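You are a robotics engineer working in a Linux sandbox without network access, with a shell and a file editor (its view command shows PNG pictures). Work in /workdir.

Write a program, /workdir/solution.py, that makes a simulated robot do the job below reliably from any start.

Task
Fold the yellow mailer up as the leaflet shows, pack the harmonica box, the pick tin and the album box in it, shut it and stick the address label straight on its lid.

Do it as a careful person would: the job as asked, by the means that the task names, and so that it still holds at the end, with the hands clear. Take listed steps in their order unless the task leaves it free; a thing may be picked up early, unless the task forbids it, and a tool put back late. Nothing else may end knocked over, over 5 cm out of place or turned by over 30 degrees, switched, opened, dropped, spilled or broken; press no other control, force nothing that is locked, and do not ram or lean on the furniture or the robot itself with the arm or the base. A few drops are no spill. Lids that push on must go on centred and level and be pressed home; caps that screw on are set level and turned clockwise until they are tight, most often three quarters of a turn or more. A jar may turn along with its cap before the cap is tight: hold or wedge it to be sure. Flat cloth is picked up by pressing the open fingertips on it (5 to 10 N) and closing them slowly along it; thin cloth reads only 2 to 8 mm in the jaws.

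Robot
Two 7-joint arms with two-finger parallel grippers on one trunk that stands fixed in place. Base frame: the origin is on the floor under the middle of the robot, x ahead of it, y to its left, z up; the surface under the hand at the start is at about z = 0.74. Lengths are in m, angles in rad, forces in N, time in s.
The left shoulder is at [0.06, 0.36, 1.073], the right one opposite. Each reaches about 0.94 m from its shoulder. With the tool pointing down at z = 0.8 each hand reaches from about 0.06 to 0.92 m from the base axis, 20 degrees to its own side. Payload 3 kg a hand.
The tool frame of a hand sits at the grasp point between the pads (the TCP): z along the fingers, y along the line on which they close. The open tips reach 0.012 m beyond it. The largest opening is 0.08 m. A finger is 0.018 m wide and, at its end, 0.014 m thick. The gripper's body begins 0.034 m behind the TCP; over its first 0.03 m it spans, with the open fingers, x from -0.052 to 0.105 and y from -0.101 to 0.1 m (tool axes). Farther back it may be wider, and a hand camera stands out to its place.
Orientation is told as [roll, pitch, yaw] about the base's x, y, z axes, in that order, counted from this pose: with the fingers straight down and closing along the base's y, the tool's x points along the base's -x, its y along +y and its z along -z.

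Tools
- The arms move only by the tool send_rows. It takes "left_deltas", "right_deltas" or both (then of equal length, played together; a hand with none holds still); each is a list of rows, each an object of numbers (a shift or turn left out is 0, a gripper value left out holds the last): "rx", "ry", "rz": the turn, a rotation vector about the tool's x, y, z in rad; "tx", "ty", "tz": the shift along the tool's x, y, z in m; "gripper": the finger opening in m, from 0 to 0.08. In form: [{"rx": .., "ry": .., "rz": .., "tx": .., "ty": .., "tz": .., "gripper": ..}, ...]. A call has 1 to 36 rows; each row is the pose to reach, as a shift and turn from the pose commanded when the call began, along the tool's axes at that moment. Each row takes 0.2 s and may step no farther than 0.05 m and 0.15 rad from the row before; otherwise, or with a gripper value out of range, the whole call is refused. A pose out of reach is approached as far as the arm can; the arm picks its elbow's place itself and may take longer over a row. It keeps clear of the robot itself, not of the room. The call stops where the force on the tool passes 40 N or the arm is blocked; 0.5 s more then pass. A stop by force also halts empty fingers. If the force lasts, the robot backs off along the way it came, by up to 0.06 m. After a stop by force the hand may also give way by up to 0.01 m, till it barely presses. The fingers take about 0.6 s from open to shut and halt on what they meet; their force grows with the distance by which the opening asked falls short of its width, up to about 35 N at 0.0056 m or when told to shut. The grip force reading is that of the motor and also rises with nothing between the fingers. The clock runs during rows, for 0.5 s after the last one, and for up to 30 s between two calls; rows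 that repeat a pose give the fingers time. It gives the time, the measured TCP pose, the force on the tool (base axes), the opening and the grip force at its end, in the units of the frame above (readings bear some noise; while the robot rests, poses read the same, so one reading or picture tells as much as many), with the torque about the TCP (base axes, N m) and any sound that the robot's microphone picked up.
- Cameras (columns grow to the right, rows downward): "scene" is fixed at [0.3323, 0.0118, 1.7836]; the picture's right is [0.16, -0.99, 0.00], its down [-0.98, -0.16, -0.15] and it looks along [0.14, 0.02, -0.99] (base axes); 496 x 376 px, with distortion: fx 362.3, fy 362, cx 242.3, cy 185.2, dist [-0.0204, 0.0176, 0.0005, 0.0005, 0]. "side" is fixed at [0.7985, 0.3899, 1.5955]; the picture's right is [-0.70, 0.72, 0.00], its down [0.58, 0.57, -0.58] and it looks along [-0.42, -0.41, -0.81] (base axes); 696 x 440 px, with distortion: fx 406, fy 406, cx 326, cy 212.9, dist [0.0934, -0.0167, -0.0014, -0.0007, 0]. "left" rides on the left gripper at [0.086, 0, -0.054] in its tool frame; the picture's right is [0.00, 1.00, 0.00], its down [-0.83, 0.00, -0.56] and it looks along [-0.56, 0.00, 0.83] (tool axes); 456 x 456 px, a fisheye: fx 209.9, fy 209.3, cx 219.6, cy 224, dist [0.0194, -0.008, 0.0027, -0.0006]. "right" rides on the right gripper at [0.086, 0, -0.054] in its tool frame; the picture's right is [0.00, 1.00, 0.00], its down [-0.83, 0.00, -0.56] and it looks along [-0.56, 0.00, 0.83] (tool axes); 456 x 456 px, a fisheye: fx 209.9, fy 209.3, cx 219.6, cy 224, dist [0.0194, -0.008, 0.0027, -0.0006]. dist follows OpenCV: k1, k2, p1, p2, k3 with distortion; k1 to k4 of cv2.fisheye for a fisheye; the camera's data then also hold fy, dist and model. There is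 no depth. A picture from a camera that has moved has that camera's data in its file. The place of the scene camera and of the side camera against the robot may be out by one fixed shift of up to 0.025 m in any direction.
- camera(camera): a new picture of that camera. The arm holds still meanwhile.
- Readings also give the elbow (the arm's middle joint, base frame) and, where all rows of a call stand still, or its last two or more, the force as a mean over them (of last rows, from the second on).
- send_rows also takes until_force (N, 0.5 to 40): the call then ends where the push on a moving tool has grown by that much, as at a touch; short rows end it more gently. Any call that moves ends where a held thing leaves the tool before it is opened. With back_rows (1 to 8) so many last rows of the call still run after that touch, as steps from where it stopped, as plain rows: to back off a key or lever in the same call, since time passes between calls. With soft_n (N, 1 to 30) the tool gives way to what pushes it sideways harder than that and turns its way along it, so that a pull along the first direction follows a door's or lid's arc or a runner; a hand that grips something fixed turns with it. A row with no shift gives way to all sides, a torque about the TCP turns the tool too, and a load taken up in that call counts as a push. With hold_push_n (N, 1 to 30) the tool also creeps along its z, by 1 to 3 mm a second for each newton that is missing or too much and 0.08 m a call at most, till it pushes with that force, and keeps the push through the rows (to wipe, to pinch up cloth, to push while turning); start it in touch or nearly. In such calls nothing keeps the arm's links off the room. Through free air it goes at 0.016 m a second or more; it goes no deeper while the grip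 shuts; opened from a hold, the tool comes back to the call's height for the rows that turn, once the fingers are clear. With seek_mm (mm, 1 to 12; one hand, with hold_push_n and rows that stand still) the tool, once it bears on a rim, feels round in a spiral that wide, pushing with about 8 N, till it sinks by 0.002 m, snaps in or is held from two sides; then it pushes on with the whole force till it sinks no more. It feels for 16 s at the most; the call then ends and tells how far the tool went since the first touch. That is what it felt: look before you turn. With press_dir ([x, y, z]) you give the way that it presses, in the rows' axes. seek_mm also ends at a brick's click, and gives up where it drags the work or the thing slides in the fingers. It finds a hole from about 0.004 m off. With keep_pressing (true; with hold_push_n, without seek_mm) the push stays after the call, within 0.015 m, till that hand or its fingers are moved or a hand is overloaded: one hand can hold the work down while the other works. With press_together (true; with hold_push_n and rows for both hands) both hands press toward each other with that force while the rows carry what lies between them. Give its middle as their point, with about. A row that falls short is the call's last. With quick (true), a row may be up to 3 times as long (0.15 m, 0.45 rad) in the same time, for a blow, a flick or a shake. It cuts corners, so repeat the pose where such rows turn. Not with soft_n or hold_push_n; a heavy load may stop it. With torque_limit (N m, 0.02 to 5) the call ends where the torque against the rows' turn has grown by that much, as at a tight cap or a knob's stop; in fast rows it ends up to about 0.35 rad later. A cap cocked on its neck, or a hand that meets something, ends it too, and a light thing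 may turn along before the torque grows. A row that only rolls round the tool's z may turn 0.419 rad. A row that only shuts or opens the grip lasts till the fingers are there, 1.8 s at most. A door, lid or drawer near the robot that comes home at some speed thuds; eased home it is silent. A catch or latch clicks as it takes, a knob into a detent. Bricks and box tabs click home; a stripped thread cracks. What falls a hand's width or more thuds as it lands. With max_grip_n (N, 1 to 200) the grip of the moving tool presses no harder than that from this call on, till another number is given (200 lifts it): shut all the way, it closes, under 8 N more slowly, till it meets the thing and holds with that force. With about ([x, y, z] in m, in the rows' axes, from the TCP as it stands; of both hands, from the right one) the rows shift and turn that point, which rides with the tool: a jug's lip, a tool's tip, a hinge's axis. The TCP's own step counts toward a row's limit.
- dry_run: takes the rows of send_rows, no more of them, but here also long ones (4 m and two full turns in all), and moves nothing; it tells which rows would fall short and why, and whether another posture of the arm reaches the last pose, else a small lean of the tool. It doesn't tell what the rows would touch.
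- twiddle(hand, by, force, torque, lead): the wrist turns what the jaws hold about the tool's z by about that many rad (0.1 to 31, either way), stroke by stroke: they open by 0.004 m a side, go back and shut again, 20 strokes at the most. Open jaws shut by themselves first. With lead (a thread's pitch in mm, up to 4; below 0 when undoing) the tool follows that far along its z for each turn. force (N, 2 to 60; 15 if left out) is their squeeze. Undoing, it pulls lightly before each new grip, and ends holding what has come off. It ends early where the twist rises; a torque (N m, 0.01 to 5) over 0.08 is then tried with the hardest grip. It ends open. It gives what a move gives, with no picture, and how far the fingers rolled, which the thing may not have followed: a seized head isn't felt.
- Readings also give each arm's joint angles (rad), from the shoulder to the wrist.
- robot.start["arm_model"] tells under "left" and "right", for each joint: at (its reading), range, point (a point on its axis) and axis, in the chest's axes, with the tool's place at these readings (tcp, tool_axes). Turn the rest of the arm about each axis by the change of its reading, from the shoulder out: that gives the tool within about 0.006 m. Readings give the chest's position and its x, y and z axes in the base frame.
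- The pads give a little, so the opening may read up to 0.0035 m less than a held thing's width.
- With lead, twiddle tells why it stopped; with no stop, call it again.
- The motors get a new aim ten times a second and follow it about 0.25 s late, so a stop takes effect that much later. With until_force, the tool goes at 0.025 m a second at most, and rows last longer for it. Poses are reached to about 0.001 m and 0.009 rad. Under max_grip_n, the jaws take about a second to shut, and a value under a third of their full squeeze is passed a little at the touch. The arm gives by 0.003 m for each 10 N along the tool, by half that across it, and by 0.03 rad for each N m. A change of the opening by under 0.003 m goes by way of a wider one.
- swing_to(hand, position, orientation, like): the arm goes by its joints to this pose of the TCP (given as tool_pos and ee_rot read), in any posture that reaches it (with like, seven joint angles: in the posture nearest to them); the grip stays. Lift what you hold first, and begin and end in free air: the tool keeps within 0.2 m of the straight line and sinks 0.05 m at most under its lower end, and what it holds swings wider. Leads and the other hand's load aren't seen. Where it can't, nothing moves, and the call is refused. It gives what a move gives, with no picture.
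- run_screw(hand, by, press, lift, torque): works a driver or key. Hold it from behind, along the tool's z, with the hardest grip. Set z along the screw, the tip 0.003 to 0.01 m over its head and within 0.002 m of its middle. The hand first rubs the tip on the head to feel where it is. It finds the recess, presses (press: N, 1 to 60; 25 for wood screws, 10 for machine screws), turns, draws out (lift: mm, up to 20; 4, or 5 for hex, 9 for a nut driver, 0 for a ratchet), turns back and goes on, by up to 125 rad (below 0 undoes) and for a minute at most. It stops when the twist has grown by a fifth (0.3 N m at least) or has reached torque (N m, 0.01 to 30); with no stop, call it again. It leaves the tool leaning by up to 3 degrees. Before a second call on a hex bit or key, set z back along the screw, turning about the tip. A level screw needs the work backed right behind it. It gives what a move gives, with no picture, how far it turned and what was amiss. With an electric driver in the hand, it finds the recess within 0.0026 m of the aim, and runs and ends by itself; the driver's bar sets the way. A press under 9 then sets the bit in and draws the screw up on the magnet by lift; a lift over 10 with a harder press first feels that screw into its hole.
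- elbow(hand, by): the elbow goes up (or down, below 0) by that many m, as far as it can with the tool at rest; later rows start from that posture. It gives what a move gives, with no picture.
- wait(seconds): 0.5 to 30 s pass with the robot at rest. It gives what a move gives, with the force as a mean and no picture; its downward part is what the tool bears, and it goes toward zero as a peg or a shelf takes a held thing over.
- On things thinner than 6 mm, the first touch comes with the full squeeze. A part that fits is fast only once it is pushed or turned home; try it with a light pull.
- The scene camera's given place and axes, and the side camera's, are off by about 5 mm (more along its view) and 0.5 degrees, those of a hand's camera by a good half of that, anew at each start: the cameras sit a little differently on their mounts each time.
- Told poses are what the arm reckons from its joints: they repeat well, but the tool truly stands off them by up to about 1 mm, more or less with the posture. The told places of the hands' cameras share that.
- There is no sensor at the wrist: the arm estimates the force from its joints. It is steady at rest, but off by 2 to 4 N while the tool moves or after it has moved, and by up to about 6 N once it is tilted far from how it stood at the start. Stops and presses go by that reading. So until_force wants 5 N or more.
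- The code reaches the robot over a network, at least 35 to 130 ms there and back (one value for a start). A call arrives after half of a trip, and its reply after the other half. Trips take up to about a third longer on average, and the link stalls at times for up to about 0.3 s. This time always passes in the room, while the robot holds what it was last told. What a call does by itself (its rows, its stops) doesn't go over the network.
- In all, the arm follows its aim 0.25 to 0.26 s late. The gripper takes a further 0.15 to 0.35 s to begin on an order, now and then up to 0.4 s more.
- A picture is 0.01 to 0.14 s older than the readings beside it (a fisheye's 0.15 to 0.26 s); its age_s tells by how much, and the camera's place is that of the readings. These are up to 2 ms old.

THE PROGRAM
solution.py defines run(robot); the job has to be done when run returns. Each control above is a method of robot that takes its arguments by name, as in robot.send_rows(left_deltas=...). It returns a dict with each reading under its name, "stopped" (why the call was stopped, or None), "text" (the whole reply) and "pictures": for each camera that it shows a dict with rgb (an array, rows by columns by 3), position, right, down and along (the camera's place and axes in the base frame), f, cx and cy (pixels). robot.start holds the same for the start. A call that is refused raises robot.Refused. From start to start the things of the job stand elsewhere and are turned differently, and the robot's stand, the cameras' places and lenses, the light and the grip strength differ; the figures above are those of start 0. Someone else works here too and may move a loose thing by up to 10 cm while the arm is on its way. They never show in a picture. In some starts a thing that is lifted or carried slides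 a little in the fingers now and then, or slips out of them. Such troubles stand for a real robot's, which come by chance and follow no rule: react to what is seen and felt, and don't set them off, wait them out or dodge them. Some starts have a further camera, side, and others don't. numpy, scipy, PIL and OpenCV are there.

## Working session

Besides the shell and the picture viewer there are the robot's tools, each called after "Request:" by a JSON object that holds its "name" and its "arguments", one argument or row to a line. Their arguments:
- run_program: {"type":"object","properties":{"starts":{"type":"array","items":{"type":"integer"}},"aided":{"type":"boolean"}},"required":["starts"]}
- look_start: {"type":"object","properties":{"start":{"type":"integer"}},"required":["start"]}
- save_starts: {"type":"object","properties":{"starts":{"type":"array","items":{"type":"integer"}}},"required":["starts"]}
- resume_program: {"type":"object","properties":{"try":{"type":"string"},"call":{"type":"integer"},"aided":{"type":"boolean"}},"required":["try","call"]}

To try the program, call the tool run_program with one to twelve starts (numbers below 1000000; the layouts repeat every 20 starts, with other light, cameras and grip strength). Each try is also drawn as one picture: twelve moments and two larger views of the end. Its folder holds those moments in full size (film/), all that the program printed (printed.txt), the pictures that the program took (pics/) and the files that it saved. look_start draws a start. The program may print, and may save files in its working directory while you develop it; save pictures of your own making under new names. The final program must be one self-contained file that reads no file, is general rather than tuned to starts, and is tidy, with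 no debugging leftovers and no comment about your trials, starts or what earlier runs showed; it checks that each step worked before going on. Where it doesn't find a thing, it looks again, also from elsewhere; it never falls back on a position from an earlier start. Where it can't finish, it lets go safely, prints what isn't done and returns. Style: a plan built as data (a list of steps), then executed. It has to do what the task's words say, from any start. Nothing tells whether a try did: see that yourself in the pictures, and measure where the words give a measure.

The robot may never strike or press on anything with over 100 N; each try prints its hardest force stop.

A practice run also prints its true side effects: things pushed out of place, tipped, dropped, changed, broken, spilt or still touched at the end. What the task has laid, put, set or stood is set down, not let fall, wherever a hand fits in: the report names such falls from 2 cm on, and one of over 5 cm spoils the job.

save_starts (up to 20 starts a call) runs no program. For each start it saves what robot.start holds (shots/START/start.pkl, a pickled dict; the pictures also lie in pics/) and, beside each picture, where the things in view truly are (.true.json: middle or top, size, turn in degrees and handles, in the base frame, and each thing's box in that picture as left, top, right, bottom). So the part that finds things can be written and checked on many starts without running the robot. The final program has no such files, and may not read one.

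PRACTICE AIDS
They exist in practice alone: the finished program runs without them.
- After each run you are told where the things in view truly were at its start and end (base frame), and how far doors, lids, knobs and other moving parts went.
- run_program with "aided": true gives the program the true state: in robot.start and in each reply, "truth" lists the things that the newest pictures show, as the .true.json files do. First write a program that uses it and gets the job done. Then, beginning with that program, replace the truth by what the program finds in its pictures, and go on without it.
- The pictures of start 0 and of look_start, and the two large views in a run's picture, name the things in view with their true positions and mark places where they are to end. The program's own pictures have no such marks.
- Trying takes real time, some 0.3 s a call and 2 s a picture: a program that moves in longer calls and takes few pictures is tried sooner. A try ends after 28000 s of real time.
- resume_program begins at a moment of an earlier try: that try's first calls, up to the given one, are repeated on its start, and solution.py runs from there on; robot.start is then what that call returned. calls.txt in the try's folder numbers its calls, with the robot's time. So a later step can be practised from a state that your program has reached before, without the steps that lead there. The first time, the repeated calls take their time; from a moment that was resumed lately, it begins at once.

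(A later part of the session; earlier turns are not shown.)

Request:
{"name": "run_program", "arguments": {
  "starts": [900,901,902,903,905,907,908,909,912,914,916,917]
}}

```text
start 900: the program ran to its end; ended at 1207 s after 519 calls; force stops 0; side effects: none; picture: runs/054_start900/film.png
truly, at the start (base frame, m): yellow mailer middle [0.486, 0.079, 0.742], turned 138.0 degrees; harmonica box middle [0.305, -0.247, 0.75], turned 3.0 degrees; yellow mailer inside top [0.483, 0.076, 0.743], turned 138.0 degrees; pick tin middle [0.629, -0.18, 0.748], turned 91.0 degrees; album box middle [0.439, -0.325, 0.748], turned 93.0 degrees; address label middle [0.527, 0.345, 0.815], turned -90.0 degrees; label feeder middle [0.566, 0.345, 0.777], turned -90.0 degrees; yellow mailer left lid wing middle [0.44, -0.125, 0.742], turned to -0.0 degrees (shut 90.0, open 0.0); yellow mailer front wall middle [0.548, 0.147, 0.742], turned to -0.0 degrees (shut 90.0, open 0.0); yellow mailer left back ear middle [0.507, -0.062, 0.742], turned to -0.0 degrees (shut 90.0, open 0.0); yellow mailer left inner wall middle [0.635, -0.056, 0.742], turned to -0.0 degrees (shut 90.0, open 0.0); yellow mailer right front ear middle [0.465, 0.22, 0.742], turned to -0.0 degrees (shut 90.0, open 0.0); yellow mailer left wall top middle [0.607, -0.03, 0.742], turned to -0.0 degrees (shut 90.0, open 0.0); yellow mailer left front ear middle [0.628, 0.072, 0.742], turned to -0.0 degrees (shut 90.0, open 0.0); yellow mailer left outer wall middle [0.578, -0.004, 0.742], turned to 0.0 degrees (shut 90.0, open 0.0); yellow mailer right outer wall middle [0.394, 0.162, 0.742], turned to 0.0 degrees (shut 90.0, open 0.0)
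truly, at the end (base frame, m): yellow mailer middle [0.467, -0.04, 0.741], turned -180.0 degrees; harmonica box middle [0.468, -0.045, 0.769], turned 3.0 degrees; yellow mailer inside top [0.467, -0.044, 0.743], turned -180.0 degrees; pick tin middle [0.444, -0.043, 0.751], turned 94.0 degrees; album box middle [0.494, -0.041, 0.751], turned -89.0 degrees; address label middle [0.445, -0.039, 0.812], turned -180.0 degrees; yellow mailer right wall top middle [0.382, -0.041, 0.813], turned to 88.7 degrees (shut 90.0, open 0.0); yellow mailer lid middle [0.467, -0.042, 0.81], turned to 92.5 degrees (shut 90.0, open 0.0); yellow mailer front wall middle [0.467, 0.016, 0.777], turned to 90.5 degrees (shut 90.0, open 0.0); yellow mailer tuck flap middle [0.467, 0.013, 0.776], turned to 87.0 degrees (shut 90.0, open 0.0); yellow mailer right front ear middle [0.382, -0.01, 0.775], turned to 89.5 degrees (shut 90.0, open 0.0); yellow mailer right lid wing middle [0.393, -0.044, 0.784], turned to 96.3 degrees (shut 90.0, open 0.0); yellow mailer left wall top middle [0.552, -0.04, 0.813], turned to 87.3 degrees (shut 90.0, open 0.0); yellow mailer right inner wall middle [0.386, -0.041, 0.778], turned to 90.7 degrees (shut 90.0, open 0.0); yellow mailer right outer wall middle [0.379, -0.041, 0.777], turned to 89.6 degrees (shut 90.0, open 0.0); yellow mailer back wall middle [0.467, -0.097, 0.777], turned to 89.9 degrees (shut 90.0, open 0.0)
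truly, parts that move: yellow mailer left lid wing turns from 90 (shut) to 0 (open) degrees: -0 at the start, -0 to 166.7 on the way, 95.8 at the end; yellow mailer front wall turns from 90 (shut) to 0 (open) degrees: -0 at the start, -0 to 155.3 on the way, 90.5 at the end; yellow mailer left back ear turns from 90 (shut) to 0 (open) degrees: -0 at the start, -9.1 to 145.1 on the way, 89.5 at the end; yellow mailer left inner wall turns from 90 (shut) to 0 (open) degrees: -0 at the start, -0 to 122.7 on the way, 92 at the end; yellow mailer right front ear turns from 90 (shut) to 0 (open) degrees: -0 at the start, -54 to 159.1 on the way, 89.5 at the end; yellow mailer left wall top turns from 90 (shut) to 0 (open) degrees: -0 at the start, -0 to 89 on the way, 87.3 at the end; yellow mailer left front ear turns from 90 (shut) to 0 (open) degrees: -0 at the start, -54 to 159.2 on the way, 89.5 at the end; yellow mailer left outer wall turns from 90 (shut) to 0 (open) degrees: 0 at the start, 0 to 90.4 on the way, 89.6 at the end
The mailer is folded, packed, shut and labelled.

start 901: the program ran to its end; ended at 1200 s after 515 calls; force stops 0; side effects: none; picture: runs/054_start901/film.png
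truly, at the start (base frame, m): yellow mailer middle [0.459, 0.009, 0.742], turned -38.0 degrees; harmonica box middle [0.386, -0.168, 0.75], turned -25.0 degrees; yellow mailer inside top [0.461, 0.012, 0.743], turned -38.0 degrees; pick tin middle [0.546, -0.204, 0.748], turned -79.0 degrees; album box middle [0.712, -0.227, 0.748], turned 42.0 degrees; address label middle [0.636, 0.344, 0.815], turned -70.0 degrees; yellow mailer right front ear middle [0.489, -0.131, 0.742], turned to -0.0 degrees (shut 90.0, open 0.0); yellow mailer right inner wall middle [0.617, -0.116, 0.742], turned to -0.0 degrees (shut 90.0, open 0.0); yellow mailer left lid wing middle [0.49, 0.216, 0.742], turned to -0.0 degrees (shut 90.0, open 0.0); yellow mailer right wall top middle [0.586, -0.092, 0.742], turned to -0.0 degrees (shut 90.0, open 0.0); yellow mailer lid middle [0.571, 0.152, 0.742], turned to -0.0 degrees (shut 90.0, open 0.0); yellow mailer tuck flap middle [0.625, 0.22, 0.741], turned to 0.0 degrees (shut 90.0, open 0.0); yellow mailer right outer wall middle [0.556, -0.068, 0.742], turned to 0.0 degrees (shut 90.0, open 0.0); yellow mailer left back ear middle [0.428, 0.148, 0.742], turned to -0.0 degrees (shut 90.0, open 0.0); label feeder middle [0.672, 0.357, 0.777], turned -70.0 degrees; yellow mailer back wall middle [0.516, 0.081, 0.742], turned to -0.0 degrees (shut 90.0, open 0.0)
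truly, at the end (base frame, m): yellow mailer middle [0.468, -0.036, 0.741], turned 179.0 degrees; harmonica box middle [0.468, -0.04, 0.769], turned 178.0 degrees; yellow mailer inside top [0.468, -0.04, 0.743], turned 179.0 degrees; pick tin middle [0.443, -0.036, 0.751], turned -92.0 degrees; album box middle [0.493, -0.035, 0.751], turned 89.0 degrees; address label middle [0.447, -0.033, 0.812], turned 179.0 degrees; yellow mailer right wall top middle [0.383, -0.034, 0.813], turned to 89.4 degrees (shut 90.0, open 0.0); yellow mailer lid middle [0.468, -0.038, 0.81], turned to 92.9 degrees (shut 90.0, open 0.0); yellow mailer front wall middle [0.469, 0.021, 0.777], turned to 90.3 degrees (shut 90.0, open 0.0); yellow mailer tuck flap middle [0.469, 0.017, 0.776], turned to 86.6 degrees (shut 90.0, open 0.0); yellow mailer right front ear middle [0.383, -0.003, 0.776], turned to 89.5 degrees (shut 90.0, open 0.0); yellow mailer right lid wing middle [0.394, -0.038, 0.784], turned to 97.5 degrees (shut 90.0, open 0.0); yellow mailer left wall top middle [0.553, -0.037, 0.813], turned to 87.8 degrees (shut 90.0, open 0.0); yellow mailer right inner wall middle [0.387, -0.034, 0.778], turned to 90.1 degrees (shut 90.0, open 0.0); yellow mailer right outer wall middle [0.379, -0.034, 0.777], turned to 89.6 degrees (shut 90.0, open 0.0); yellow mailer back wall middle [0.467, -0.092, 0.777], turned to 89.5 degrees (shut 90.0, open 0.0)
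truly, parts that move: yellow mailer right front ear turns from 90 (shut) to 0 (open) degrees: -0 at the start, -58.2 to 157.9 on the way, 89.5 at the end; yellow mailer right inner wall turns from 90 (shut) to 0 (open) degrees: -0 at the start, -0 to 107.7 on the way, 90.1 at the end; yellow mailer left lid wing turns from 90 (shut) to 0 (open) degrees: -0 at the start, -0 to 166.3 on the way, 96.5 at the end; yellow mailer right wall top turns from 90 (shut) to 0 (open) degrees: -0 at the start, -0.7 to 90.4 on the way, 89.4 at the end; yellow mailer lid turns from 90 (shut) to 0 (open) degrees: -0 at the start, -87.5 to 93.6 on the way, 92.9 at the end; yellow mailer tuck flap turns from 90 (shut) to 0 (open) degrees: 0 at the start, -1.1 to 113.7 on the way, 86.6 at the end; yellow mailer right outer wall turns from 90 (shut) to 0 (open) degrees: 0 at the start, -1 to 90.4 on the way, 89.6 at the end; yellow mailer left back ear turns from 90 (shut) to 0 (open) degrees: -0 at the start, -6.7 to 144.8 on the way, 89.5 at the end
The mailer is folded, packed, shut and labelled.

start 902: the program ran to its end; ended at 1188 s after 505 calls; force stops 0; side effects: none; picture: runs/054_start902/film.png
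truly, at the start (base frame, m): yellow mailer middle [0.391, -0.049, 0.742], turned -60.0 degrees; harmonica box middle [0.349, -0.404, 0.75], turned 33.0 degrees; yellow mailer inside top [0.394, -0.047, 0.743], turned -60.0 degrees; pick tin middle [0.615, -0.41, 0.748], turned -127.0 degrees; album box middle [0.47, -0.347, 0.748], turned 33.0 degrees; address label middle [0.541, 0.223, 0.815], turned -87.0 degrees; yellow mailer left lid wing middle [0.498, 0.131, 0.742], turned to -0.0 degrees (shut 90.0, open 0.0); yellow mailer left back ear middle [0.415, 0.092, 0.742], turned to -0.0 degrees (shut 90.0, open 0.0); yellow mailer back wall middle [0.471, -0.003, 0.742], turned to -0.0 degrees (shut 90.0, open 0.0); yellow mailer lid middle [0.549, 0.042, 0.742], turned to -0.0 degrees (shut 90.0, open 0.0); label feeder middle [0.58, 0.225, 0.777], turned -87.0 degrees; yellow mailer tuck flap middle [0.624, 0.085, 0.741], turned to 0.0 degrees (shut 90.0, open 0.0); yellow mailer left outer wall middle [0.329, 0.059, 0.742], turned to 0.0 degrees (shut 90.0, open 0.0); yellow mailer right inner wall middle [0.49, -0.223, 0.742], turned to -0.0 degrees (shut 90.0, open 0.0); yellow mailer right lid wing middle [0.6, -0.048, 0.742], turned to -0.0 degrees (shut 90.0, open 0.0); yellow mailer left wall top middle [0.31, 0.093, 0.742], turned to -0.0 degrees (shut 90.0, open 0.0)
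truly, at the end (base frame, m): yellow mailer middle [0.472, -0.129, 0.741], turned -179.0 degrees; harmonica box middle [0.472, -0.132, 0.769], turned 1.0 degrees; yellow mailer inside top [0.472, -0.133, 0.743], turned -179.0 degrees; pick tin middle [0.447, -0.13, 0.751], turned 91.0 degrees; album box middle [0.497, -0.128, 0.751], turned 91.0 degrees; address label middle [0.451, -0.127, 0.812], turned -179.0 degrees; yellow mailer right wall top middle [0.387, -0.13, 0.813], turned to 89.3 degrees (shut 90.0, open 0.0); yellow mailer lid middle [0.472, -0.131, 0.81], turned to 93.4 degrees (shut 90.0, open 0.0); yellow mailer front wall middle [0.471, -0.072, 0.777], turned to 90.0 degrees (shut 90.0, open 0.0); yellow mailer tuck flap middle [0.471, -0.076, 0.776], turned to 86.0 degrees (shut 90.0, open 0.0); yellow mailer right front ear middle [0.386, -0.099, 0.776], turned to 89.5 degrees (shut 90.0, open 0.0); yellow mailer left wall top middle [0.557, -0.127, 0.813], turned to 86.8 degrees (shut 90.0, open 0.0); yellow mailer right lid wing middle [0.398, -0.134, 0.784], turned to 96.5 degrees (shut 90.0, open 0.0); yellow mailer right inner wall middle [0.391, -0.13, 0.778], turned to 90.1 degrees (shut 90.0, open 0.0); yellow mailer right outer wall middle [0.383, -0.13, 0.777], turned to 89.6 degrees (shut 90.0, open 0.0); yellow mailer back wall middle [0.473, -0.186, 0.777], turned to 89.0 degrees (shut 90.0, open 0.0)
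truly, parts that move: yellow mailer left lid wing turns from 90 (shut) to 0 (open) degrees: -0 at the start, -0 to 166.3 on the way, 97.1 at the end; yellow mailer left back ear turns from 90 (shut) to 0 (open) degrees: -0 at the start, -7.5 to 145.1 on the way, 89.5 at the end; yellow mailer back wall turns from 90 (shut) to 0 (open) degrees: -0 at the start, -0 to 139.8 on the way, 89 at the end; yellow mailer lid turns from 90 (shut) to 0 (open) degrees: -0 at the start, -88.8 to 93.6 on the way, 93.4 at the end; yellow mailer tuck flap turns from 90 (shut) to 0 (open) degrees: 0 at the start, -1 to 112.9 on the way, 86 at the end; yellow mailer left outer wall turns from 90 (shut) to 0 (open) degrees: 0 at the start, 0 to 90.4 on the way, 89.6 at the end; yellow mailer right inner wall turns from 90 (shut) to 0 (open) degrees: -0 at the start, -0 to 103.3 on the way, 90.1 at the end; yellow mailer right lid wing turns from 90 (shut) to 0 (open) degrees: -0 at the start, -0 to 165.3 on the way, 96.5 at the end
The mailer is folded, packed, shut and labelled.

start 903: the program ran to its end; ended at 1217 s after 519 calls; force stops 0; side effects: none; picture: runs/054_start903/film.png
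truly, at the start (base frame, m): yellow mailer middle [0.516, -0.026, 0.742], turned -126.0 degrees; harmonica box middle [0.534, -0.255, 0.75], turned -48.0 degrees; yellow mailer inside top [0.519, -0.029, 0.743], turned -126.0 degrees; pick tin middle [0.701, -0.116, 0.751], turned -154.0 degrees; album box middle [0.653, -0.228, 0.751], turned 143.0 degrees; address label middle [0.692, 0.309, 0.815], turned -102.0 degrees; yellow mailer left front ear middle [0.507, 0.116, 0.741], turned to -0.0 degrees (shut 90.0, open 0.0); yellow mailer left wall top middle [0.611, 0.106, 0.741], turned to -0.0 degrees (shut 90.0, open 0.0); yellow mailer left inner wall middle [0.633, 0.137, 0.741], turned to -0.0 degrees (shut 90.0, open 0.0); yellow mailer left outer wall middle [0.588, 0.074, 0.742], turned to -0.0 degrees (shut 90.0, open 0.0); yellow mailer right inner wall middle [0.399, -0.19, 0.741], turned to 0.0 degrees (shut 90.0, open 0.0); yellow mailer front wall middle [0.441, 0.027, 0.741], turned to 0.0 degrees (shut 90.0, open 0.0); yellow mailer right wall top middle [0.421, -0.159, 0.741], turned to -0.0 degrees (shut 90.0, open 0.0); yellow mailer right back ear middle [0.525, -0.169, 0.741], turned to 0.0 degrees (shut 90.0, open 0.0); yellow mailer right outer wall middle [0.444, -0.127, 0.741], turned to -0.0 degrees (shut 90.0, open 0.0); yellow mailer right lid wing middle [0.604, -0.216, 0.741], turned to 0.0 degrees (shut 90.0, open 0.0)
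truly, at the end (base frame, m): yellow mailer middle [0.466, -0.034, 0.741], turned 180.0 degrees; harmonica box middle [0.467, -0.039, 0.769], turned 179.0 degrees; yellow mailer inside top [0.466, -0.038, 0.743], turned 180.0 degrees; pick tin middle [0.442, -0.036, 0.751], turned -90.0 degrees; album box middle [0.492, -0.034, 0.751], turned 90.0 degrees; address label middle [0.445, -0.032, 0.812], turned -180.0 degrees; yellow mailer right wall top middle [0.381, -0.034, 0.813], turned to 88.2 degrees (shut 90.0, open 0.0); yellow mailer lid middle [0.466, -0.037, 0.81], turned to 93.1 degrees (shut 90.0, open 0.0); yellow mailer front wall middle [0.467, 0.022, 0.777], turned to 90.3 degrees (shut 90.0, open 0.0); yellow mailer tuck flap middle [0.467, 0.018, 0.776], turned to 86.3 degrees (shut 90.0, open 0.0); yellow mailer right front ear middle [0.381, -0.003, 0.775], turned to 89.5 degrees (shut 90.0, open 0.0); yellow mailer right lid wing middle [0.393, -0.038, 0.784], turned to 96.9 degrees (shut 90.0, open 0.0); yellow mailer left wall top middle [0.552, -0.034, 0.813], turned to 87.4 degrees (shut 90.0, open 0.0); yellow mailer right inner wall middle [0.385, -0.034, 0.778], turned to 91.2 degrees (shut 90.0, open 0.0); yellow mailer right outer wall middle [0.378, -0.034, 0.777], turned to 89.6 degrees (shut 90.0, open 0.0); yellow mailer back wall middle [0.466, -0.091, 0.777], turned to 89.3 degrees (shut 90.0, open 0.0)
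truly, parts that move: yellow mailer left front ear turns from 90 (shut) to 0 (open) degrees: -0 at the start, -56 to 158.3 on the way, 89.5 at the end; yellow mailer left wall top turns from 90 (shut) to 0 (open) degrees: -0 at the start, -0 to 89 on the way, 87.4 at the end; yellow mailer left inner wall turns from 90 (shut) to 0 (open) degrees: -0 at the start, -0 to 121.7 on the way, 92 at the end; yellow mailer left outer wall turns from 90 (shut) to 0 (open) degrees: -0 at the start, -0 to 90.4 on the way, 89.6 at the end; yellow mailer right inner wall turns from 90 (shut) to 0 (open) degrees: 0 at the start, 0 to 109.9 on the way, 91.2 at the end; yellow mailer front wall turns from 90 (shut) to 0 (open) degrees: 0 at the start, 0 to 155.9 on the way, 90.3 at the end; yellow mailer right wall top turns from 90 (shut) to 0 (open) degrees: -0 at the start, -0.7 to 90.6 on the way, 88.2 at the end; yellow mailer right back ear turns from 90 (shut) to 0 (open) degrees: 0 at the start, -7.8 to 144.7 on the way, 89.5 at the end
The mailer is folded, packed, shut and labelled.

start 905: the program ran to its end; ended at 1239 s after 513 calls; force stops 0; side effects: none; picture: runs/054_start905/film.png
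truly, at the start (base frame, m): yellow mailer middle [0.469, -0.06, 0.741], turned -79.0 degrees; harmonica box middle [0.5, -0.264, 0.753], turned -2.0 degrees; yellow mailer inside top [0.473, -0.059, 0.743], turned -79.0 degrees; pick tin middle [0.604, -0.207, 0.748], turned -173.0 degrees; album box middle [0.703, -0.24, 0.748], turned -152.0 degrees; address label middle [0.684, 0.32, 0.815], turned -66.0 degrees; yellow mailer right inner wall middle [0.508, -0.257, 0.741], turned to 0.0 degrees (shut 90.0, open 0.0); yellow mailer right wall top middle [0.501, -0.22, 0.741], turned to 0.0 degrees (shut 90.0, open 0.0); yellow mailer right outer wall middle [0.493, -0.182, 0.741], turned to -0.0 degrees (shut 90.0, open 0.0); yellow mailer right front ear middle [0.402, -0.186, 0.741], turned to -0.0 degrees (shut 90.0, open 0.0); yellow mailer right back ear middle [0.579, -0.15, 0.741], turned to -0.0 degrees (shut 90.0, open 0.0); yellow mailer front wall middle [0.379, -0.078, 0.741], turned to 0.0 degrees (shut 90.0, open 0.0); yellow mailer back wall middle [0.559, -0.042, 0.741], turned to -0.0 degrees (shut 90.0, open 0.0); label feeder middle [0.719, 0.336, 0.777], turned -66.0 degrees; yellow mailer right lid wing middle [0.668, -0.126, 0.741], turned to 0.0 degrees (shut 90.0, open 0.0); yellow mailer left lid wing middle [0.627, 0.077, 0.741], turned to 0.0 degrees (shut 90.0, open 0.0)
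truly, at the end (base frame, m): yellow mailer middle [0.471, -0.035, 0.741], turned 180.0 degrees; harmonica box middle [0.47, -0.04, 0.769], turned -1.0 degrees; yellow mailer inside top [0.471, -0.039, 0.743], turned 180.0 degrees; pick tin middle [0.446, -0.037, 0.751], turned 89.0 degrees; album box middle [0.496, -0.038, 0.751], turned 90.0 degrees; address label middle [0.45, -0.036, 0.812], turned 179.0 degrees; yellow mailer right wall top middle [0.386, -0.035, 0.813], turned to 89.4 degrees (shut 90.0, open 0.0); yellow mailer lid middle [0.471, -0.038, 0.81], turned to 93.5 degrees (shut 90.0, open 0.0); yellow mailer front wall middle [0.472, 0.021, 0.777], turned to 90.4 degrees (shut 90.0, open 0.0); yellow mailer tuck flap middle [0.472, 0.017, 0.776], turned to 86.0 degrees (shut 90.0, open 0.0); yellow mailer right front ear middle [0.386, -0.004, 0.775], turned to 89.5 degrees (shut 90.0, open 0.0); yellow mailer right lid wing middle [0.398, -0.039, 0.784], turned to 97.3 degrees (shut 90.0, open 0.0); yellow mailer left wall top middle [0.557, -0.036, 0.813], turned to 88.5 degrees (shut 90.0, open 0.0); yellow mailer right inner wall middle [0.39, -0.035, 0.778], turned to 90.0 degrees (shut 90.0, open 0.0); yellow mailer right outer wall middle [0.383, -0.035, 0.777], turned to 89.6 degrees (shut 90.0, open 0.0); yellow mailer back wall middle [0.471, -0.092, 0.777], turned to 88.9 degrees (shut 90.0, open 0.0)
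truly, parts that move: yellow mailer right inner wall turns from 90 (shut) to 0 (open) degrees: 0 at the start, 0 to 105 on the way, 90 at the end; yellow mailer right wall top turns from 90 (shut) to 0 (open) degrees: 0 at the start, -0.7 to 91.2 on the way, 89.4 at the end; yellow mailer right outer wall turns from 90 (shut) to 0 (open) degrees: -0 at the start, -1 to 90.4 on the way, 89.6 at the end; yellow mailer right front ear turns from 90 (shut) to 0 (open) degrees: -0 at the start, -55.9 to 158 on the way, 89.5 at the end; yellow mailer right back ear turns from 90 (shut) to 0 (open) degrees: -0 at the start, -8 to 145.1 on the way, 89.5 at the end; yellow mailer front wall turns from 90 (shut) to 0 (open) degrees: 0 at the start, 0 to 155.9 on the way, 90.4 at the end; yellow mailer back wall turns from 90 (shut) to 0 (open) degrees: -0 at the start, -0 to 140.1 on the way, 88.9 at the end; yellow mailer right lid wing turns from 90 (shut) to 0 (open) degrees: 0 at the start, 0 to 166.5 on the way, 97.3 at the end
The mailer is folded, packed, shut and labelled.

start 907: the program ran to its end; ended at 1182 s after 501 calls; force stops 0; side effects: none; picture: runs/054_start907/film.png
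truly, at the start (base frame, m): yellow mailer middle [0.49, -0.028, 0.742], turned -89.0 degrees; harmonica box middle [0.5, -0.288, 0.752], turned -164.0 degrees; yellow mailer inside top [0.494, -0.028, 0.743], turned -89.0 degrees; pick tin middle [0.346, -0.234, 0.748], turned 135.0 degrees; album box middle [0.612, -0.252, 0.748], turned 78.0 degrees; address label middle [0.595, 0.294, 0.815], turned -113.0 degrees; yellow mailer right inner wall middle [0.493, -0.229, 0.741], turned to -0.0 degrees (shut 90.0, open 0.0); yellow mailer right wall top middle [0.492, -0.191, 0.742], turned to -0.0 degrees (shut 90.0, open 0.0); yellow mailer right outer wall middle [0.492, -0.152, 0.742], turned to 0.0 degrees (shut 90.0, open 0.0); yellow mailer right front ear middle [0.401, -0.14, 0.742], turned to -0.0 degrees (shut 90.0, open 0.0); yellow mailer right back ear middle [0.582, -0.137, 0.741], turned to 0.0 degrees (shut 90.0, open 0.0); yellow mailer left wall top middle [0.488, 0.134, 0.742], turned to -0.0 degrees (shut 90.0, open 0.0); yellow mailer left outer wall middle [0.488, 0.096, 0.742], turned to -0.0 degrees (shut 90.0, open 0.0); yellow mailer left inner wall middle [0.487, 0.173, 0.742], turned to -0.0 degrees (shut 90.0, open 0.0); yellow mailer left back ear middle [0.579, 0.083, 0.741], turned to 0.0 degrees (shut 90.0, open 0.0); yellow mailer left front ear middle [0.398, 0.08, 0.742], turned to -0.0 degrees (shut 90.0, open 0.0)
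truly, at the end (base frame, m): yellow mailer middle [0.455, -0.064, 0.741], turned -180.0 degrees; harmonica box middle [0.455, -0.068, 0.769], turned -179.0 degrees; yellow mailer inside top [0.455, -0.068, 0.743], turned -180.0 degrees; pick tin middle [0.431, -0.064, 0.751], turned 90.0 degrees; album box middle [0.481, -0.063, 0.751], turned 90.0 degrees; address label middle [0.432, -0.065, 0.812], turned -180.0 degrees; yellow mailer right wall top middle [0.37, -0.064, 0.813], turned to 89.0 degrees (shut 90.0, open 0.0); yellow mailer lid middle [0.455, -0.067, 0.81], turned to 93.6 degrees (shut 90.0, open 0.0); yellow mailer front wall middle [0.455, -0.007, 0.777], turned to 90.1 degrees (shut 90.0, open 0.0); yellow mailer tuck flap middle [0.455, -0.011, 0.776], turned to 85.9 degrees (shut 90.0, open 0.0); yellow mailer right front ear middle [0.37, -0.033, 0.776], turned to 89.5 degrees (shut 90.0, open 0.0); yellow mailer right lid wing middle [0.382, -0.068, 0.784], turned to 97.8 degrees (shut 90.0, open 0.0); yellow mailer left wall top middle [0.541, -0.063, 0.813], turned to 87.1 degrees (shut 90.0, open 0.0); yellow mailer right inner wall middle [0.374, -0.064, 0.778], turned to 90.4 degrees (shut 90.0, open 0.0); yellow mailer right outer wall middle [0.367, -0.064, 0.777], turned to 89.6 degrees (shut 90.0, open 0.0); yellow mailer back wall middle [0.456, -0.121, 0.777], turned to 88.9 degrees (shut 90.0, open 0.0)
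truly, parts that move: yellow mailer right inner wall turns from 90 (shut) to 0 (open) degrees: -0 at the start, -0 to 106.2 on the way, 90.4 at the end; yellow mailer right wall top turns from 90 (shut) to 0 (open) degrees: -0 at the start, -0.7 to 90.2 on the way, 89 at the end; yellow mailer right outer wall turns from 90 (shut) to 0 (open) degrees: 0 at the start, -1.5 to 90.4 on the way, 89.6 at the end; yellow mailer right front ear turns from 90 (shut) to 0 (open) degrees: -0 at the start, -53.3 to 159.1 on the way, 89.5 at the end; yellow mailer right back ear turns from 90 (shut) to 0 (open) degrees: 0 at the start, -8.1 to 145.9 on the way, 89.5 at the end; yellow mailer left wall top turns from 90 (shut) to 0 (open) degrees: -0 at the start, -0 to 88.7 on the way, 87.1 at the end; yellow mailer left outer wall turns from 90 (shut) to 0 (open) degrees: -0 at the start, -0 to 90.4 on the way, 89.6 at the end; yellow mailer left inner wall turns from 90 (shut) to 0 (open) degrees: -0 at the start, -0 to 121.3 on the way, 92.3 at the end
The mailer is folded, packed, shut and labelled.

start 908: the program ran to its end; ended at 1341 s after 569 calls; force stops 1, the hardest at 40 N; side effects: none; picture: runs/054_start908/film.png
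truly, at the start (base frame, m): yellow mailer middle [0.405, 0.011, 0.741], turned -77.0 degrees; harmonica box middle [0.383, -0.247, 0.75], turned 91.0 degrees; yellow mailer inside top [0.409, 0.012, 0.743], turned -77.0 degrees; pick tin middle [0.497, -0.278, 0.748], turned -19.0 degrees; album box middle [0.676, -0.143, 0.748], turned 86.0 degrees; address label middle [0.644, 0.38, 0.815], turned -63.0 degrees; yellow mailer left back ear middle [0.469, 0.139, 0.741], turned to 0.0 degrees (shut 90.0, open 0.0); yellow mailer left lid wing middle [0.559, 0.153, 0.741], turned to 0.0 degrees (shut 90.0, open 0.0); yellow mailer right inner wall middle [0.451, -0.185, 0.741], turned to 0.0 degrees (shut 90.0, open 0.0); yellow mailer left wall top middle [0.369, 0.17, 0.741], turned to 0.0 degrees (shut 90.0, open 0.0); yellow mailer left outer wall middle [0.377, 0.132, 0.741], turned to -0.0 degrees (shut 90.0, open 0.0); yellow mailer left inner wall middle [0.36, 0.207, 0.741], turned to 0.0 degrees (shut 90.0, open 0.0); yellow mailer right wall top middle [0.442, -0.147, 0.741], turned to 0.0 degrees (shut 90.0, open 0.0); yellow mailer back wall middle [0.495, 0.032, 0.741], turned to -0.0 degrees (shut 90.0, open 0.0); yellow mailer lid middle [0.583, 0.052, 0.741], turned to -0.0 degrees (shut 90.0, open 0.0); yellow mailer right outer wall middle [0.434, -0.11, 0.741], turned to -0.0 degrees (shut 90.0, open 0.0)
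truly, at the end (base frame, m): yellow mailer middle [0.47, -0.034, 0.741], turned 180.0 degrees; harmonica box middle [0.47, -0.039, 0.769], turned 0.0 degrees; yellow mailer inside top [0.47, -0.038, 0.743], turned 180.0 degrees; pick tin middle [0.446, -0.036, 0.751], turned -90.0 degrees; album box middle [0.496, -0.034, 0.751], turned 89.0 degrees; address label middle [0.449, -0.034, 0.812], turned 179.0 degrees; yellow mailer right wall top middle [0.385, -0.034, 0.813], turned to 88.3 degrees (shut 90.0, open 0.0); yellow mailer lid middle [0.47, -0.036, 0.81], turned to 92.4 degrees (shut 90.0, open 0.0); yellow mailer front wall middle [0.471, 0.022, 0.777], turned to 90.4 degrees (shut 90.0, open 0.0); yellow mailer tuck flap middle [0.471, 0.019, 0.776], turned to 87.2 degrees (shut 90.0, open 0.0); yellow mailer right front ear middle [0.385, -0.003, 0.775], turned to 89.5 degrees (shut 90.0, open 0.0); yellow mailer right lid wing middle [0.396, -0.037, 0.784], turned to 96.1 degrees (shut 90.0, open 0.0); yellow mailer left wall top middle [0.556, -0.035, 0.813], turned to 87.4 degrees (shut 90.0, open 0.0); yellow mailer right inner wall middle [0.389, -0.034, 0.778], turned to 91.1 degrees (shut 90.0, open 0.0); yellow mailer right outer wall middle [0.382, -0.034, 0.777], turned to 89.6 degrees (shut 90.0, open 0.0); yellow mailer back wall middle [0.47, -0.091, 0.777], turned to 90.0 degrees (shut 90.0, open 0.0)
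truly, parts that move: yellow mailer left back ear turns from 90 (shut) to 0 (open) degrees: 0 at the start, -8.1 to 145 on the way, 89.5 at the end; yellow mailer left lid wing turns from 90 (shut) to 0 (open) degrees: 0 at the start, 0 to 165.3 on the way, 96.4 at the end; yellow mailer right inner wall turns from 90 (shut) to 0 (open) degrees: 0 at the start, 0 to 109.8 on the way, 91.1 at the end; yellow mailer left wall top turns from 90 (shut) to 0 (open) degrees: 0 at the start, -0.1 to 89.1 on the way, 87.4 at the end; yellow mailer left outer wall turns from 90 (shut) to 0 (open) degrees: -0 at the start, -0 to 90.4 on the way, 89.6 at the end; yellow mailer left inner wall turns from 90 (shut) to 0 (open) degrees: 0 at the start, -0.1 to 121.2 on the way, 91.9 at the end; yellow mailer right wall top turns from 90 (shut) to 0 (open) degrees: 0 at the start, -0.7 to 90.1 on the way, 88.3 at the end; yellow mailer back wall turns from 90 (shut) to 0 (open) degrees: -0 at the start, -0 to 140.2 on the way, 90 at the end
raise the front wall: stopped in row 3 (right hand): the force on the tool passed its limit at 40 N (the readings are from after the stop); the commanded pose is now the measured one
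pack the album box: the album box slipped out
The mailer is folded, packed, shut and labelled.

start 909: the program ran to its end; ended at 1270 s after 531 calls; force stops 1, the hardest at 40 N; side effects: none; picture: runs/054_start909/film.png
truly, at the start (base frame, m): yellow mailer middle [0.471, 0.091, 0.742], turned -97.0 degrees; harmonica box middle [0.318, -0.183, 0.75], turned 88.0 degrees; yellow mailer inside top [0.475, 0.09, 0.743], turned -97.0 degrees; pick tin middle [0.459, -0.188, 0.748], turned -125.0 degrees; album box middle [0.38, -0.203, 0.748], turned -91.0 degrees; address label middle [0.638, 0.314, 0.815], turned -70.0 degrees; label feeder middle [0.674, 0.327, 0.777], turned -70.0 degrees; yellow mailer left inner wall middle [0.496, 0.29, 0.742], turned to -0.0 degrees (shut 90.0, open 0.0); yellow mailer left wall top middle [0.492, 0.252, 0.742], turned to -0.0 degrees (shut 90.0, open 0.0); yellow mailer left back ear middle [0.575, 0.189, 0.742], turned to -0.0 degrees (shut 90.0, open 0.0); yellow mailer left outer wall middle [0.487, 0.214, 0.742], turned to 0.0 degrees (shut 90.0, open 0.0); yellow mailer right lid wing middle [0.639, -0.035, 0.742], turned to -0.0 degrees (shut 90.0, open 0.0); yellow mailer left lid wing middle [0.665, 0.171, 0.742], turned to -0.0 degrees (shut 90.0, open 0.0); yellow mailer right back ear middle [0.548, -0.03, 0.742], turned to -0.0 degrees (shut 90.0, open 0.0); yellow mailer right inner wall middle [0.446, -0.109, 0.742], turned to -0.0 degrees (shut 90.0, open 0.0); yellow mailer right wall top middle [0.451, -0.071, 0.742], turned to -0.0 degrees (shut 90.0, open 0.0)
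truly, at the end (base frame, m): yellow mailer middle [0.469, -0.037, 0.741], turned -180.0 degrees; harmonica box middle [0.47, -0.04, 0.769], turned 0.0 degrees; yellow mailer inside top [0.469, -0.041, 0.743], turned -180.0 degrees; pick tin middle [0.444, -0.037, 0.751], turned -89.0 degrees; album box middle [0.494, -0.037, 0.751], turned -89.0 degrees; address label middle [0.447, -0.035, 0.812], turned -180.0 degrees; yellow mailer right wall top middle [0.384, -0.038, 0.813], turned to 89.6 degrees (shut 90.0, open 0.0); yellow mailer lid middle [0.469, -0.04, 0.81], turned to 93.5 degrees (shut 90.0, open 0.0); yellow mailer front wall middle [0.468, 0.019, 0.777], turned to 90.2 degrees (shut 90.0, open 0.0); yellow mailer tuck flap middle [0.468, 0.016, 0.776], turned to 85.9 degrees (shut 90.0, open 0.0); yellow mailer right front ear middle [0.383, -0.006, 0.776], turned to 89.5 degrees (shut 90.0, open 0.0); yellow mailer right lid wing middle [0.395, -0.042, 0.784], turned to 96.7 degrees (shut 90.0, open 0.0); yellow mailer left wall top middle [0.554, -0.036, 0.813], turned to 87.3 degrees (shut 90.0, open 0.0); yellow mailer right inner wall middle [0.387, -0.038, 0.778], turned to 89.9 degrees (shut 90.0, open 0.0); yellow mailer right outer wall middle [0.38, -0.038, 0.777], turned to 89.6 degrees (shut 90.0, open 0.0); yellow mailer back wall middle [0.469, -0.094, 0.777], turned to 88.9 degrees (shut 90.0, open 0.0)
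truly, parts that move: yellow mailer left inner wall turns from 90 (shut) to 0 (open) degrees: -0 at the start, -0 to 122.6 on the way, 92 at the end; yellow mailer left wall top turns from 90 (shut) to 0 (open) degrees: -0 at the start, -0 to 88.9 on the way, 87.3 at the end; yellow mailer left back ear turns from 90 (shut) to 0 (open) degrees: -0 at the start, -8.2 to 145.6 on the way, 89.5 at the end; yellow mailer left outer wall turns from 90 (shut) to 0 (open) degrees: 0 at the start, 0 to 90.4 on the way, 89.6 at the end; yellow mailer right lid wing turns from 90 (shut) to 0 (open) degrees: -0 at the start, -0 to 165.7 on the way, 96.7 at the end; yellow mailer left lid wing turns from 90 (shut) to 0 (open) degrees: -0 at the start, -0 to 165.7 on the way, 96.6 at the end; yellow mailer right back ear turns from 90 (shut) to 0 (open) degrees: -0 at the start, -8.2 to 140.4 on the way, 89.5 at the end; yellow mailer right inner wall turns from 90 (shut) to 0 (open) degrees: -0 at the start, -0 to 102.4 on the way, 89.9 at the end
roll the left side wall: stopped in row 5 (left hand): the force on the tool passed its limit at 40 N (the readings are from after the stop); the commanded pose is now the measured one
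The mailer is folded, packed, shut and labelled.

start 912: the program ran to its end; ended at 1298 s after 560 calls; force stops 1, the hardest at 40 N; side effects: none; picture: runs/054_start912/film.png
truly, at the start (base frame, m): yellow mailer middle [0.378, 0.045, 0.741], turned -81.0 degrees; harmonica box middle [0.28, -0.198, 0.75], turned 88.0 degrees; yellow mailer inside top [0.382, 0.046, 0.743], turned -81.0 degrees; pick tin middle [0.373, -0.245, 0.748], turned -75.0 degrees; album box middle [0.607, -0.138, 0.748], turned 108.0 degrees; address label middle [0.604, 0.349, 0.815], turned -102.0 degrees; label feeder middle [0.642, 0.341, 0.777], turned -102.0 degrees; yellow mailer left lid wing middle [0.542, 0.176, 0.741], turned to 0.0 degrees (shut 90.0, open 0.0); yellow mailer tuck flap middle [0.644, 0.087, 0.741], turned to -0.0 degrees (shut 90.0, open 0.0); yellow mailer lid middle [0.558, 0.074, 0.741], turned to -0.0 degrees (shut 90.0, open 0.0); yellow mailer left back ear middle [0.45, 0.168, 0.741], turned to 0.0 degrees (shut 90.0, open 0.0); yellow mailer right inner wall middle [0.409, -0.153, 0.741], turned to 0.0 degrees (shut 90.0, open 0.0); yellow mailer right wall top middle [0.403, -0.115, 0.741], turned to 0.0 degrees (shut 90.0, open 0.0); yellow mailer right back ear middle [0.484, -0.049, 0.741], turned to 0.0 degrees (shut 90.0, open 0.0); yellow mailer right lid wing middle [0.574, -0.028, 0.741], turned to 0.0 degrees (shut 90.0, open 0.0); yellow mailer back wall middle [0.469, 0.06, 0.741], turned to -0.0 degrees (shut 90.0, open 0.0)
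truly, at the end (base frame, m): yellow mailer middle [0.469, -0.036, 0.741], turned -179.0 degrees; harmonica box middle [0.469, -0.039, 0.769], turned 0.0 degrees; yellow mailer inside top [0.469, -0.04, 0.743], turned -179.0 degrees; pick tin middle [0.444, -0.036, 0.751], turned -89.0 degrees; album box middle [0.494, -0.036, 0.751], turned 91.0 degrees; address label middle [0.448, -0.032, 0.812], turned -179.0 degrees; yellow mailer right wall top middle [0.384, -0.037, 0.813], turned to 88.9 degrees (shut 90.0, open 0.0); yellow mailer lid middle [0.469, -0.038, 0.81], turned to 93.0 degrees (shut 90.0, open 0.0); yellow mailer front wall middle [0.468, 0.02, 0.777], turned to 90.5 degrees (shut 90.0, open 0.0); yellow mailer tuck flap middle [0.468, 0.017, 0.776], turned to 86.5 degrees (shut 90.0, open 0.0); yellow mailer right front ear middle [0.384, -0.006, 0.775], turned to 89.5 degrees (shut 90.0, open 0.0); yellow mailer left wall top middle [0.555, -0.034, 0.813], turned to 87.2 degrees (shut 90.0, open 0.0); yellow mailer right lid wing middle [0.396, -0.041, 0.784], turned to 97.6 degrees (shut 90.0, open 0.0); yellow mailer right inner wall middle [0.388, -0.037, 0.778], turned to 90.5 degrees (shut 90.0, open 0.0); yellow mailer right outer wall middle [0.381, -0.037, 0.777], turned to 89.6 degrees (shut 90.0, open 0.0); yellow mailer back wall middle [0.47, -0.093, 0.777], turned to 89.4 degrees (shut 90.0, open 0.0)
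truly, parts that move: yellow mailer left lid wing turns from 90 (shut) to 0 (open) degrees: 0 at the start, 0 to 166.7 on the way, 97.3 at the end; yellow mailer tuck flap turns from 90 (shut) to 0 (open) degrees: -0 at the start, -0.8 to 112.4 on the way, 86.5 at the end; yellow mailer lid turns from 90 (shut) to 0 (open) degrees: -0 at the start, -87.8 to 93.4 on the way, 93 at the end; yellow mailer left back ear turns from 90 (shut) to 0 (open) degrees: 0 at the start, -7.8 to 143.8 on the way, 89.5 at the end; yellow mailer right inner wall turns from 90 (shut) to 0 (open) degrees: 0 at the start, 0 to 104.2 on the way, 90.5 at the end; yellow mailer right wall top turns from 90 (shut) to 0 (open) degrees: 0 at the start, -0.7 to 90.6 on the way, 88.9 at the end; yellow mailer right back ear turns from 90 (shut) to 0 (open) degrees: 0 at the start, -7.8 to 144.9 on the way, 89.5 at the end; yellow mailer right lid wing turns from 90 (shut) to 0 (open) degrees: 0 at the start, 0 to 167.1 on the way, 97.6 at the end
raise the front wall: stopped in row 3 (right hand): the force on the tool passed its limit at 40 N (the readings are from after the stop); the commanded pose is now the measured one
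pack the pick tin: the pick tin is not in the jaws
The mailer is folded, packed, shut and labelled.

start 914: the program ran to its end; ended at 1215 s after 527 calls; force stops 0; side effects: none; picture: runs/054_start914/film.png
truly, at the start (base frame, m): yellow mailer middle [0.559, 0.024, 0.742], turned 20.0 degrees; harmonica box middle [0.431, -0.228, 0.75], turned -3.0 degrees; yellow mailer inside top [0.558, 0.028, 0.743], turned 20.0 degrees; pick tin middle [0.764, -0.146, 0.748], turned -1.0 degrees; album box middle [0.612, -0.251, 0.748], turned 49.0 degrees; address label middle [0.699, 0.291, 0.815], turned -79.0 degrees; label feeder middle [0.738, 0.299, 0.777], turned -79.0 degrees; yellow mailer right back ear middle [0.632, 0.146, 0.742], turned to -0.0 degrees (shut 90.0, open 0.0); yellow mailer right lid wing middle [0.595, 0.23, 0.742], turned to -0.0 degrees (shut 90.0, open 0.0); yellow mailer right wall top middle [0.712, 0.078, 0.742], turned to -0.0 degrees (shut 90.0, open 0.0); yellow mailer right inner wall middle [0.748, 0.091, 0.742], turned to -0.0 degrees (shut 90.0, open 0.0); yellow mailer right outer wall middle [0.676, 0.065, 0.742], turned to 0.0 degrees (shut 90.0, open 0.0); yellow mailer back wall middle [0.528, 0.111, 0.742], turned to -0.0 degrees (shut 90.0, open 0.0); yellow mailer lid middle [0.498, 0.196, 0.742], turned to -0.0 degrees (shut 90.0, open 0.0); yellow mailer tuck flap middle [0.469, 0.278, 0.741], turned to 0.0 degrees (shut 90.0, open 0.0); yellow mailer right front ear middle [0.693, -0.025, 0.742], turned to -0.0 degrees (shut 90.0, open 0.0)
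truly, at the end (base frame, m): yellow mailer middle [0.468, -0.035, 0.741], turned 180.0 degrees; harmonica box middle [0.468, -0.039, 0.769], turned -1.0 degrees; yellow mailer inside top [0.468, -0.039, 0.743], turned 180.0 degrees; pick tin middle [0.443, -0.036, 0.751], turned -90.0 degrees; album box middle [0.493, -0.036, 0.751], turned -90.0 degrees; address label middle [0.445, -0.034, 0.812], turned 179.0 degrees; yellow mailer right wall top middle [0.382, -0.034, 0.813], turned to 88.9 degrees (shut 90.0, open 0.0); yellow mailer lid middle [0.468, -0.038, 0.81], turned to 93.7 degrees (shut 90.0, open 0.0); yellow mailer front wall middle [0.468, 0.022, 0.777], turned to 90.3 degrees (shut 90.0, open 0.0); yellow mailer tuck flap middle [0.468, 0.018, 0.776], turned to 85.7 degrees (shut 90.0, open 0.0); yellow mailer right front ear middle [0.383, -0.003, 0.776], turned to 89.5 degrees (shut 90.0, open 0.0); yellow mailer right lid wing middle [0.394, -0.039, 0.784], turned to 97.0 degrees (shut 90.0, open 0.0); yellow mailer left wall top middle [0.553, -0.035, 0.813], turned to 87.6 degrees (shut 90.0, open 0.0); yellow mailer right inner wall middle [0.386, -0.034, 0.778], turned to 90.5 degrees (shut 90.0, open 0.0); yellow mailer right outer wall middle [0.379, -0.034, 0.777], turned to 89.6 degrees (shut 90.0, open 0.0); yellow mailer back wall middle [0.467, -0.092, 0.777], turned to 88.7 degrees (shut 90.0, open 0.0)
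truly, parts that move: yellow mailer right back ear turns from 90 (shut) to 0 (open) degrees: -0 at the start, -7.6 to 145.9 on the way, 89.5 at the end; yellow mailer right lid wing turns from 90 (shut) to 0 (open) degrees: -0 at the start, -0 to 166.6 on the way, 97 at the end; yellow mailer right wall top turns from 90 (shut) to 0 (open) degrees: -0 at the start, -0.7 to 90.3 on the way, 88.9 at the end; yellow mailer right inner wall turns from 90 (shut) to 0 (open) degrees: -0 at the start, -0 to 101.1 on the way, 90.5 at the end; yellow mailer right outer wall turns from 90 (shut) to 0 (open) degrees: 0 at the start, -1.8 to 90.4 on the way, 89.6 at the end; yellow mailer back wall turns from 90 (shut) to 0 (open) degrees: -0 at the start, -0 to 139.9 on the way, 88.7 at the end; yellow mailer lid turns from 90 (shut) to 0 (open) degrees: -0 at the start, -87.9 to 93.9 on the way, 93.7 at the end; yellow mailer tuck flap turns from 90 (shut) to 0 (open) degrees: 0 at the start, -1 to 112.9 on the way, 85.7 at the end
make room: the album box is not in the jaws
The mailer is folded, packed, shut and labelled.

start 916: the program ran to its end; ended at 1222 s after 526 calls; force stops 0; side effects: none; picture: runs/054_start916/film.png
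truly, at the start (base frame, m): yellow mailer middle [0.414, 0.011, 0.741], turned -85.0 degrees; harmonica box middle [0.434, -0.235, 0.752], turned 177.0 degrees; yellow mailer inside top [0.418, 0.012, 0.743], turned -85.0 degrees; pick tin middle [0.651, -0.257, 0.748], turned -10.0 degrees; album box middle [0.572, -0.18, 0.748], turned -75.0 degrees; address label middle [0.672, 0.337, 0.815], turned -64.0 degrees; yellow mailer right inner wall middle [0.431, -0.189, 0.741], turned to -0.0 degrees (shut 90.0, open 0.0); yellow mailer left lid wing middle [0.587, 0.129, 0.741], turned to 0.0 degrees (shut 90.0, open 0.0); label feeder middle [0.707, 0.354, 0.777], turned -64.0 degrees; yellow mailer right wall top middle [0.428, -0.151, 0.742], turned to -0.0 degrees (shut 90.0, open 0.0); yellow mailer left back ear middle [0.495, 0.128, 0.741], turned to 0.0 degrees (shut 90.0, open 0.0); yellow mailer right back ear middle [0.514, -0.091, 0.741], turned to -0.0 degrees (shut 90.0, open 0.0); yellow mailer right outer wall middle [0.424, -0.112, 0.742], turned to 0.0 degrees (shut 90.0, open 0.0); yellow mailer left inner wall middle [0.398, 0.212, 0.741], turned to 0.0 degrees (shut 90.0, open 0.0); yellow mailer left wall top middle [0.401, 0.174, 0.741], turned to 0.0 degrees (shut 90.0, open 0.0); yellow mailer right lid wing middle [0.604, -0.077, 0.741], turned to 0.0 degrees (shut 90.0, open 0.0)
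truly, at the end (base frame, m): yellow mailer middle [0.473, -0.036, 0.741], turned -179.0 degrees; harmonica box middle [0.473, -0.038, 0.769], turned -179.0 degrees; yellow mailer inside top [0.473, -0.04, 0.743], turned -179.0 degrees; pick tin middle [0.448, -0.038, 0.751], turned 91.0 degrees; album box middle [0.498, -0.035, 0.751], turned -89.0 degrees; address label middle [0.45, -0.031, 0.812], turned -179.0 degrees; yellow mailer right wall top middle [0.388, -0.037, 0.813], turned to 89.6 degrees (shut 90.0, open 0.0); yellow mailer lid middle [0.473, -0.037, 0.81], turned to 92.7 degrees (shut 90.0, open 0.0); yellow mailer front wall middle [0.472, 0.021, 0.777], turned to 90.3 degrees (shut 90.0, open 0.0); yellow mailer tuck flap middle [0.472, 0.018, 0.776], turned to 86.8 degrees (shut 90.0, open 0.0); yellow mailer right front ear middle [0.387, -0.006, 0.775], turned to 89.5 degrees (shut 90.0, open 0.0); yellow mailer right lid wing middle [0.399, -0.04, 0.784], turned to 96.8 degrees (shut 90.0, open 0.0); yellow mailer left wall top middle [0.558, -0.034, 0.813], turned to 87.3 degrees (shut 90.0, open 0.0); yellow mailer right inner wall middle [0.392, -0.037, 0.778], turned to 89.8 degrees (shut 90.0, open 0.0); yellow mailer right outer wall middle [0.384, -0.037, 0.777], turned to 89.6 degrees (shut 90.0, open 0.0); yellow mailer back wall middle [0.474, -0.092, 0.777], turned to 89.7 degrees (shut 90.0, open 0.0)
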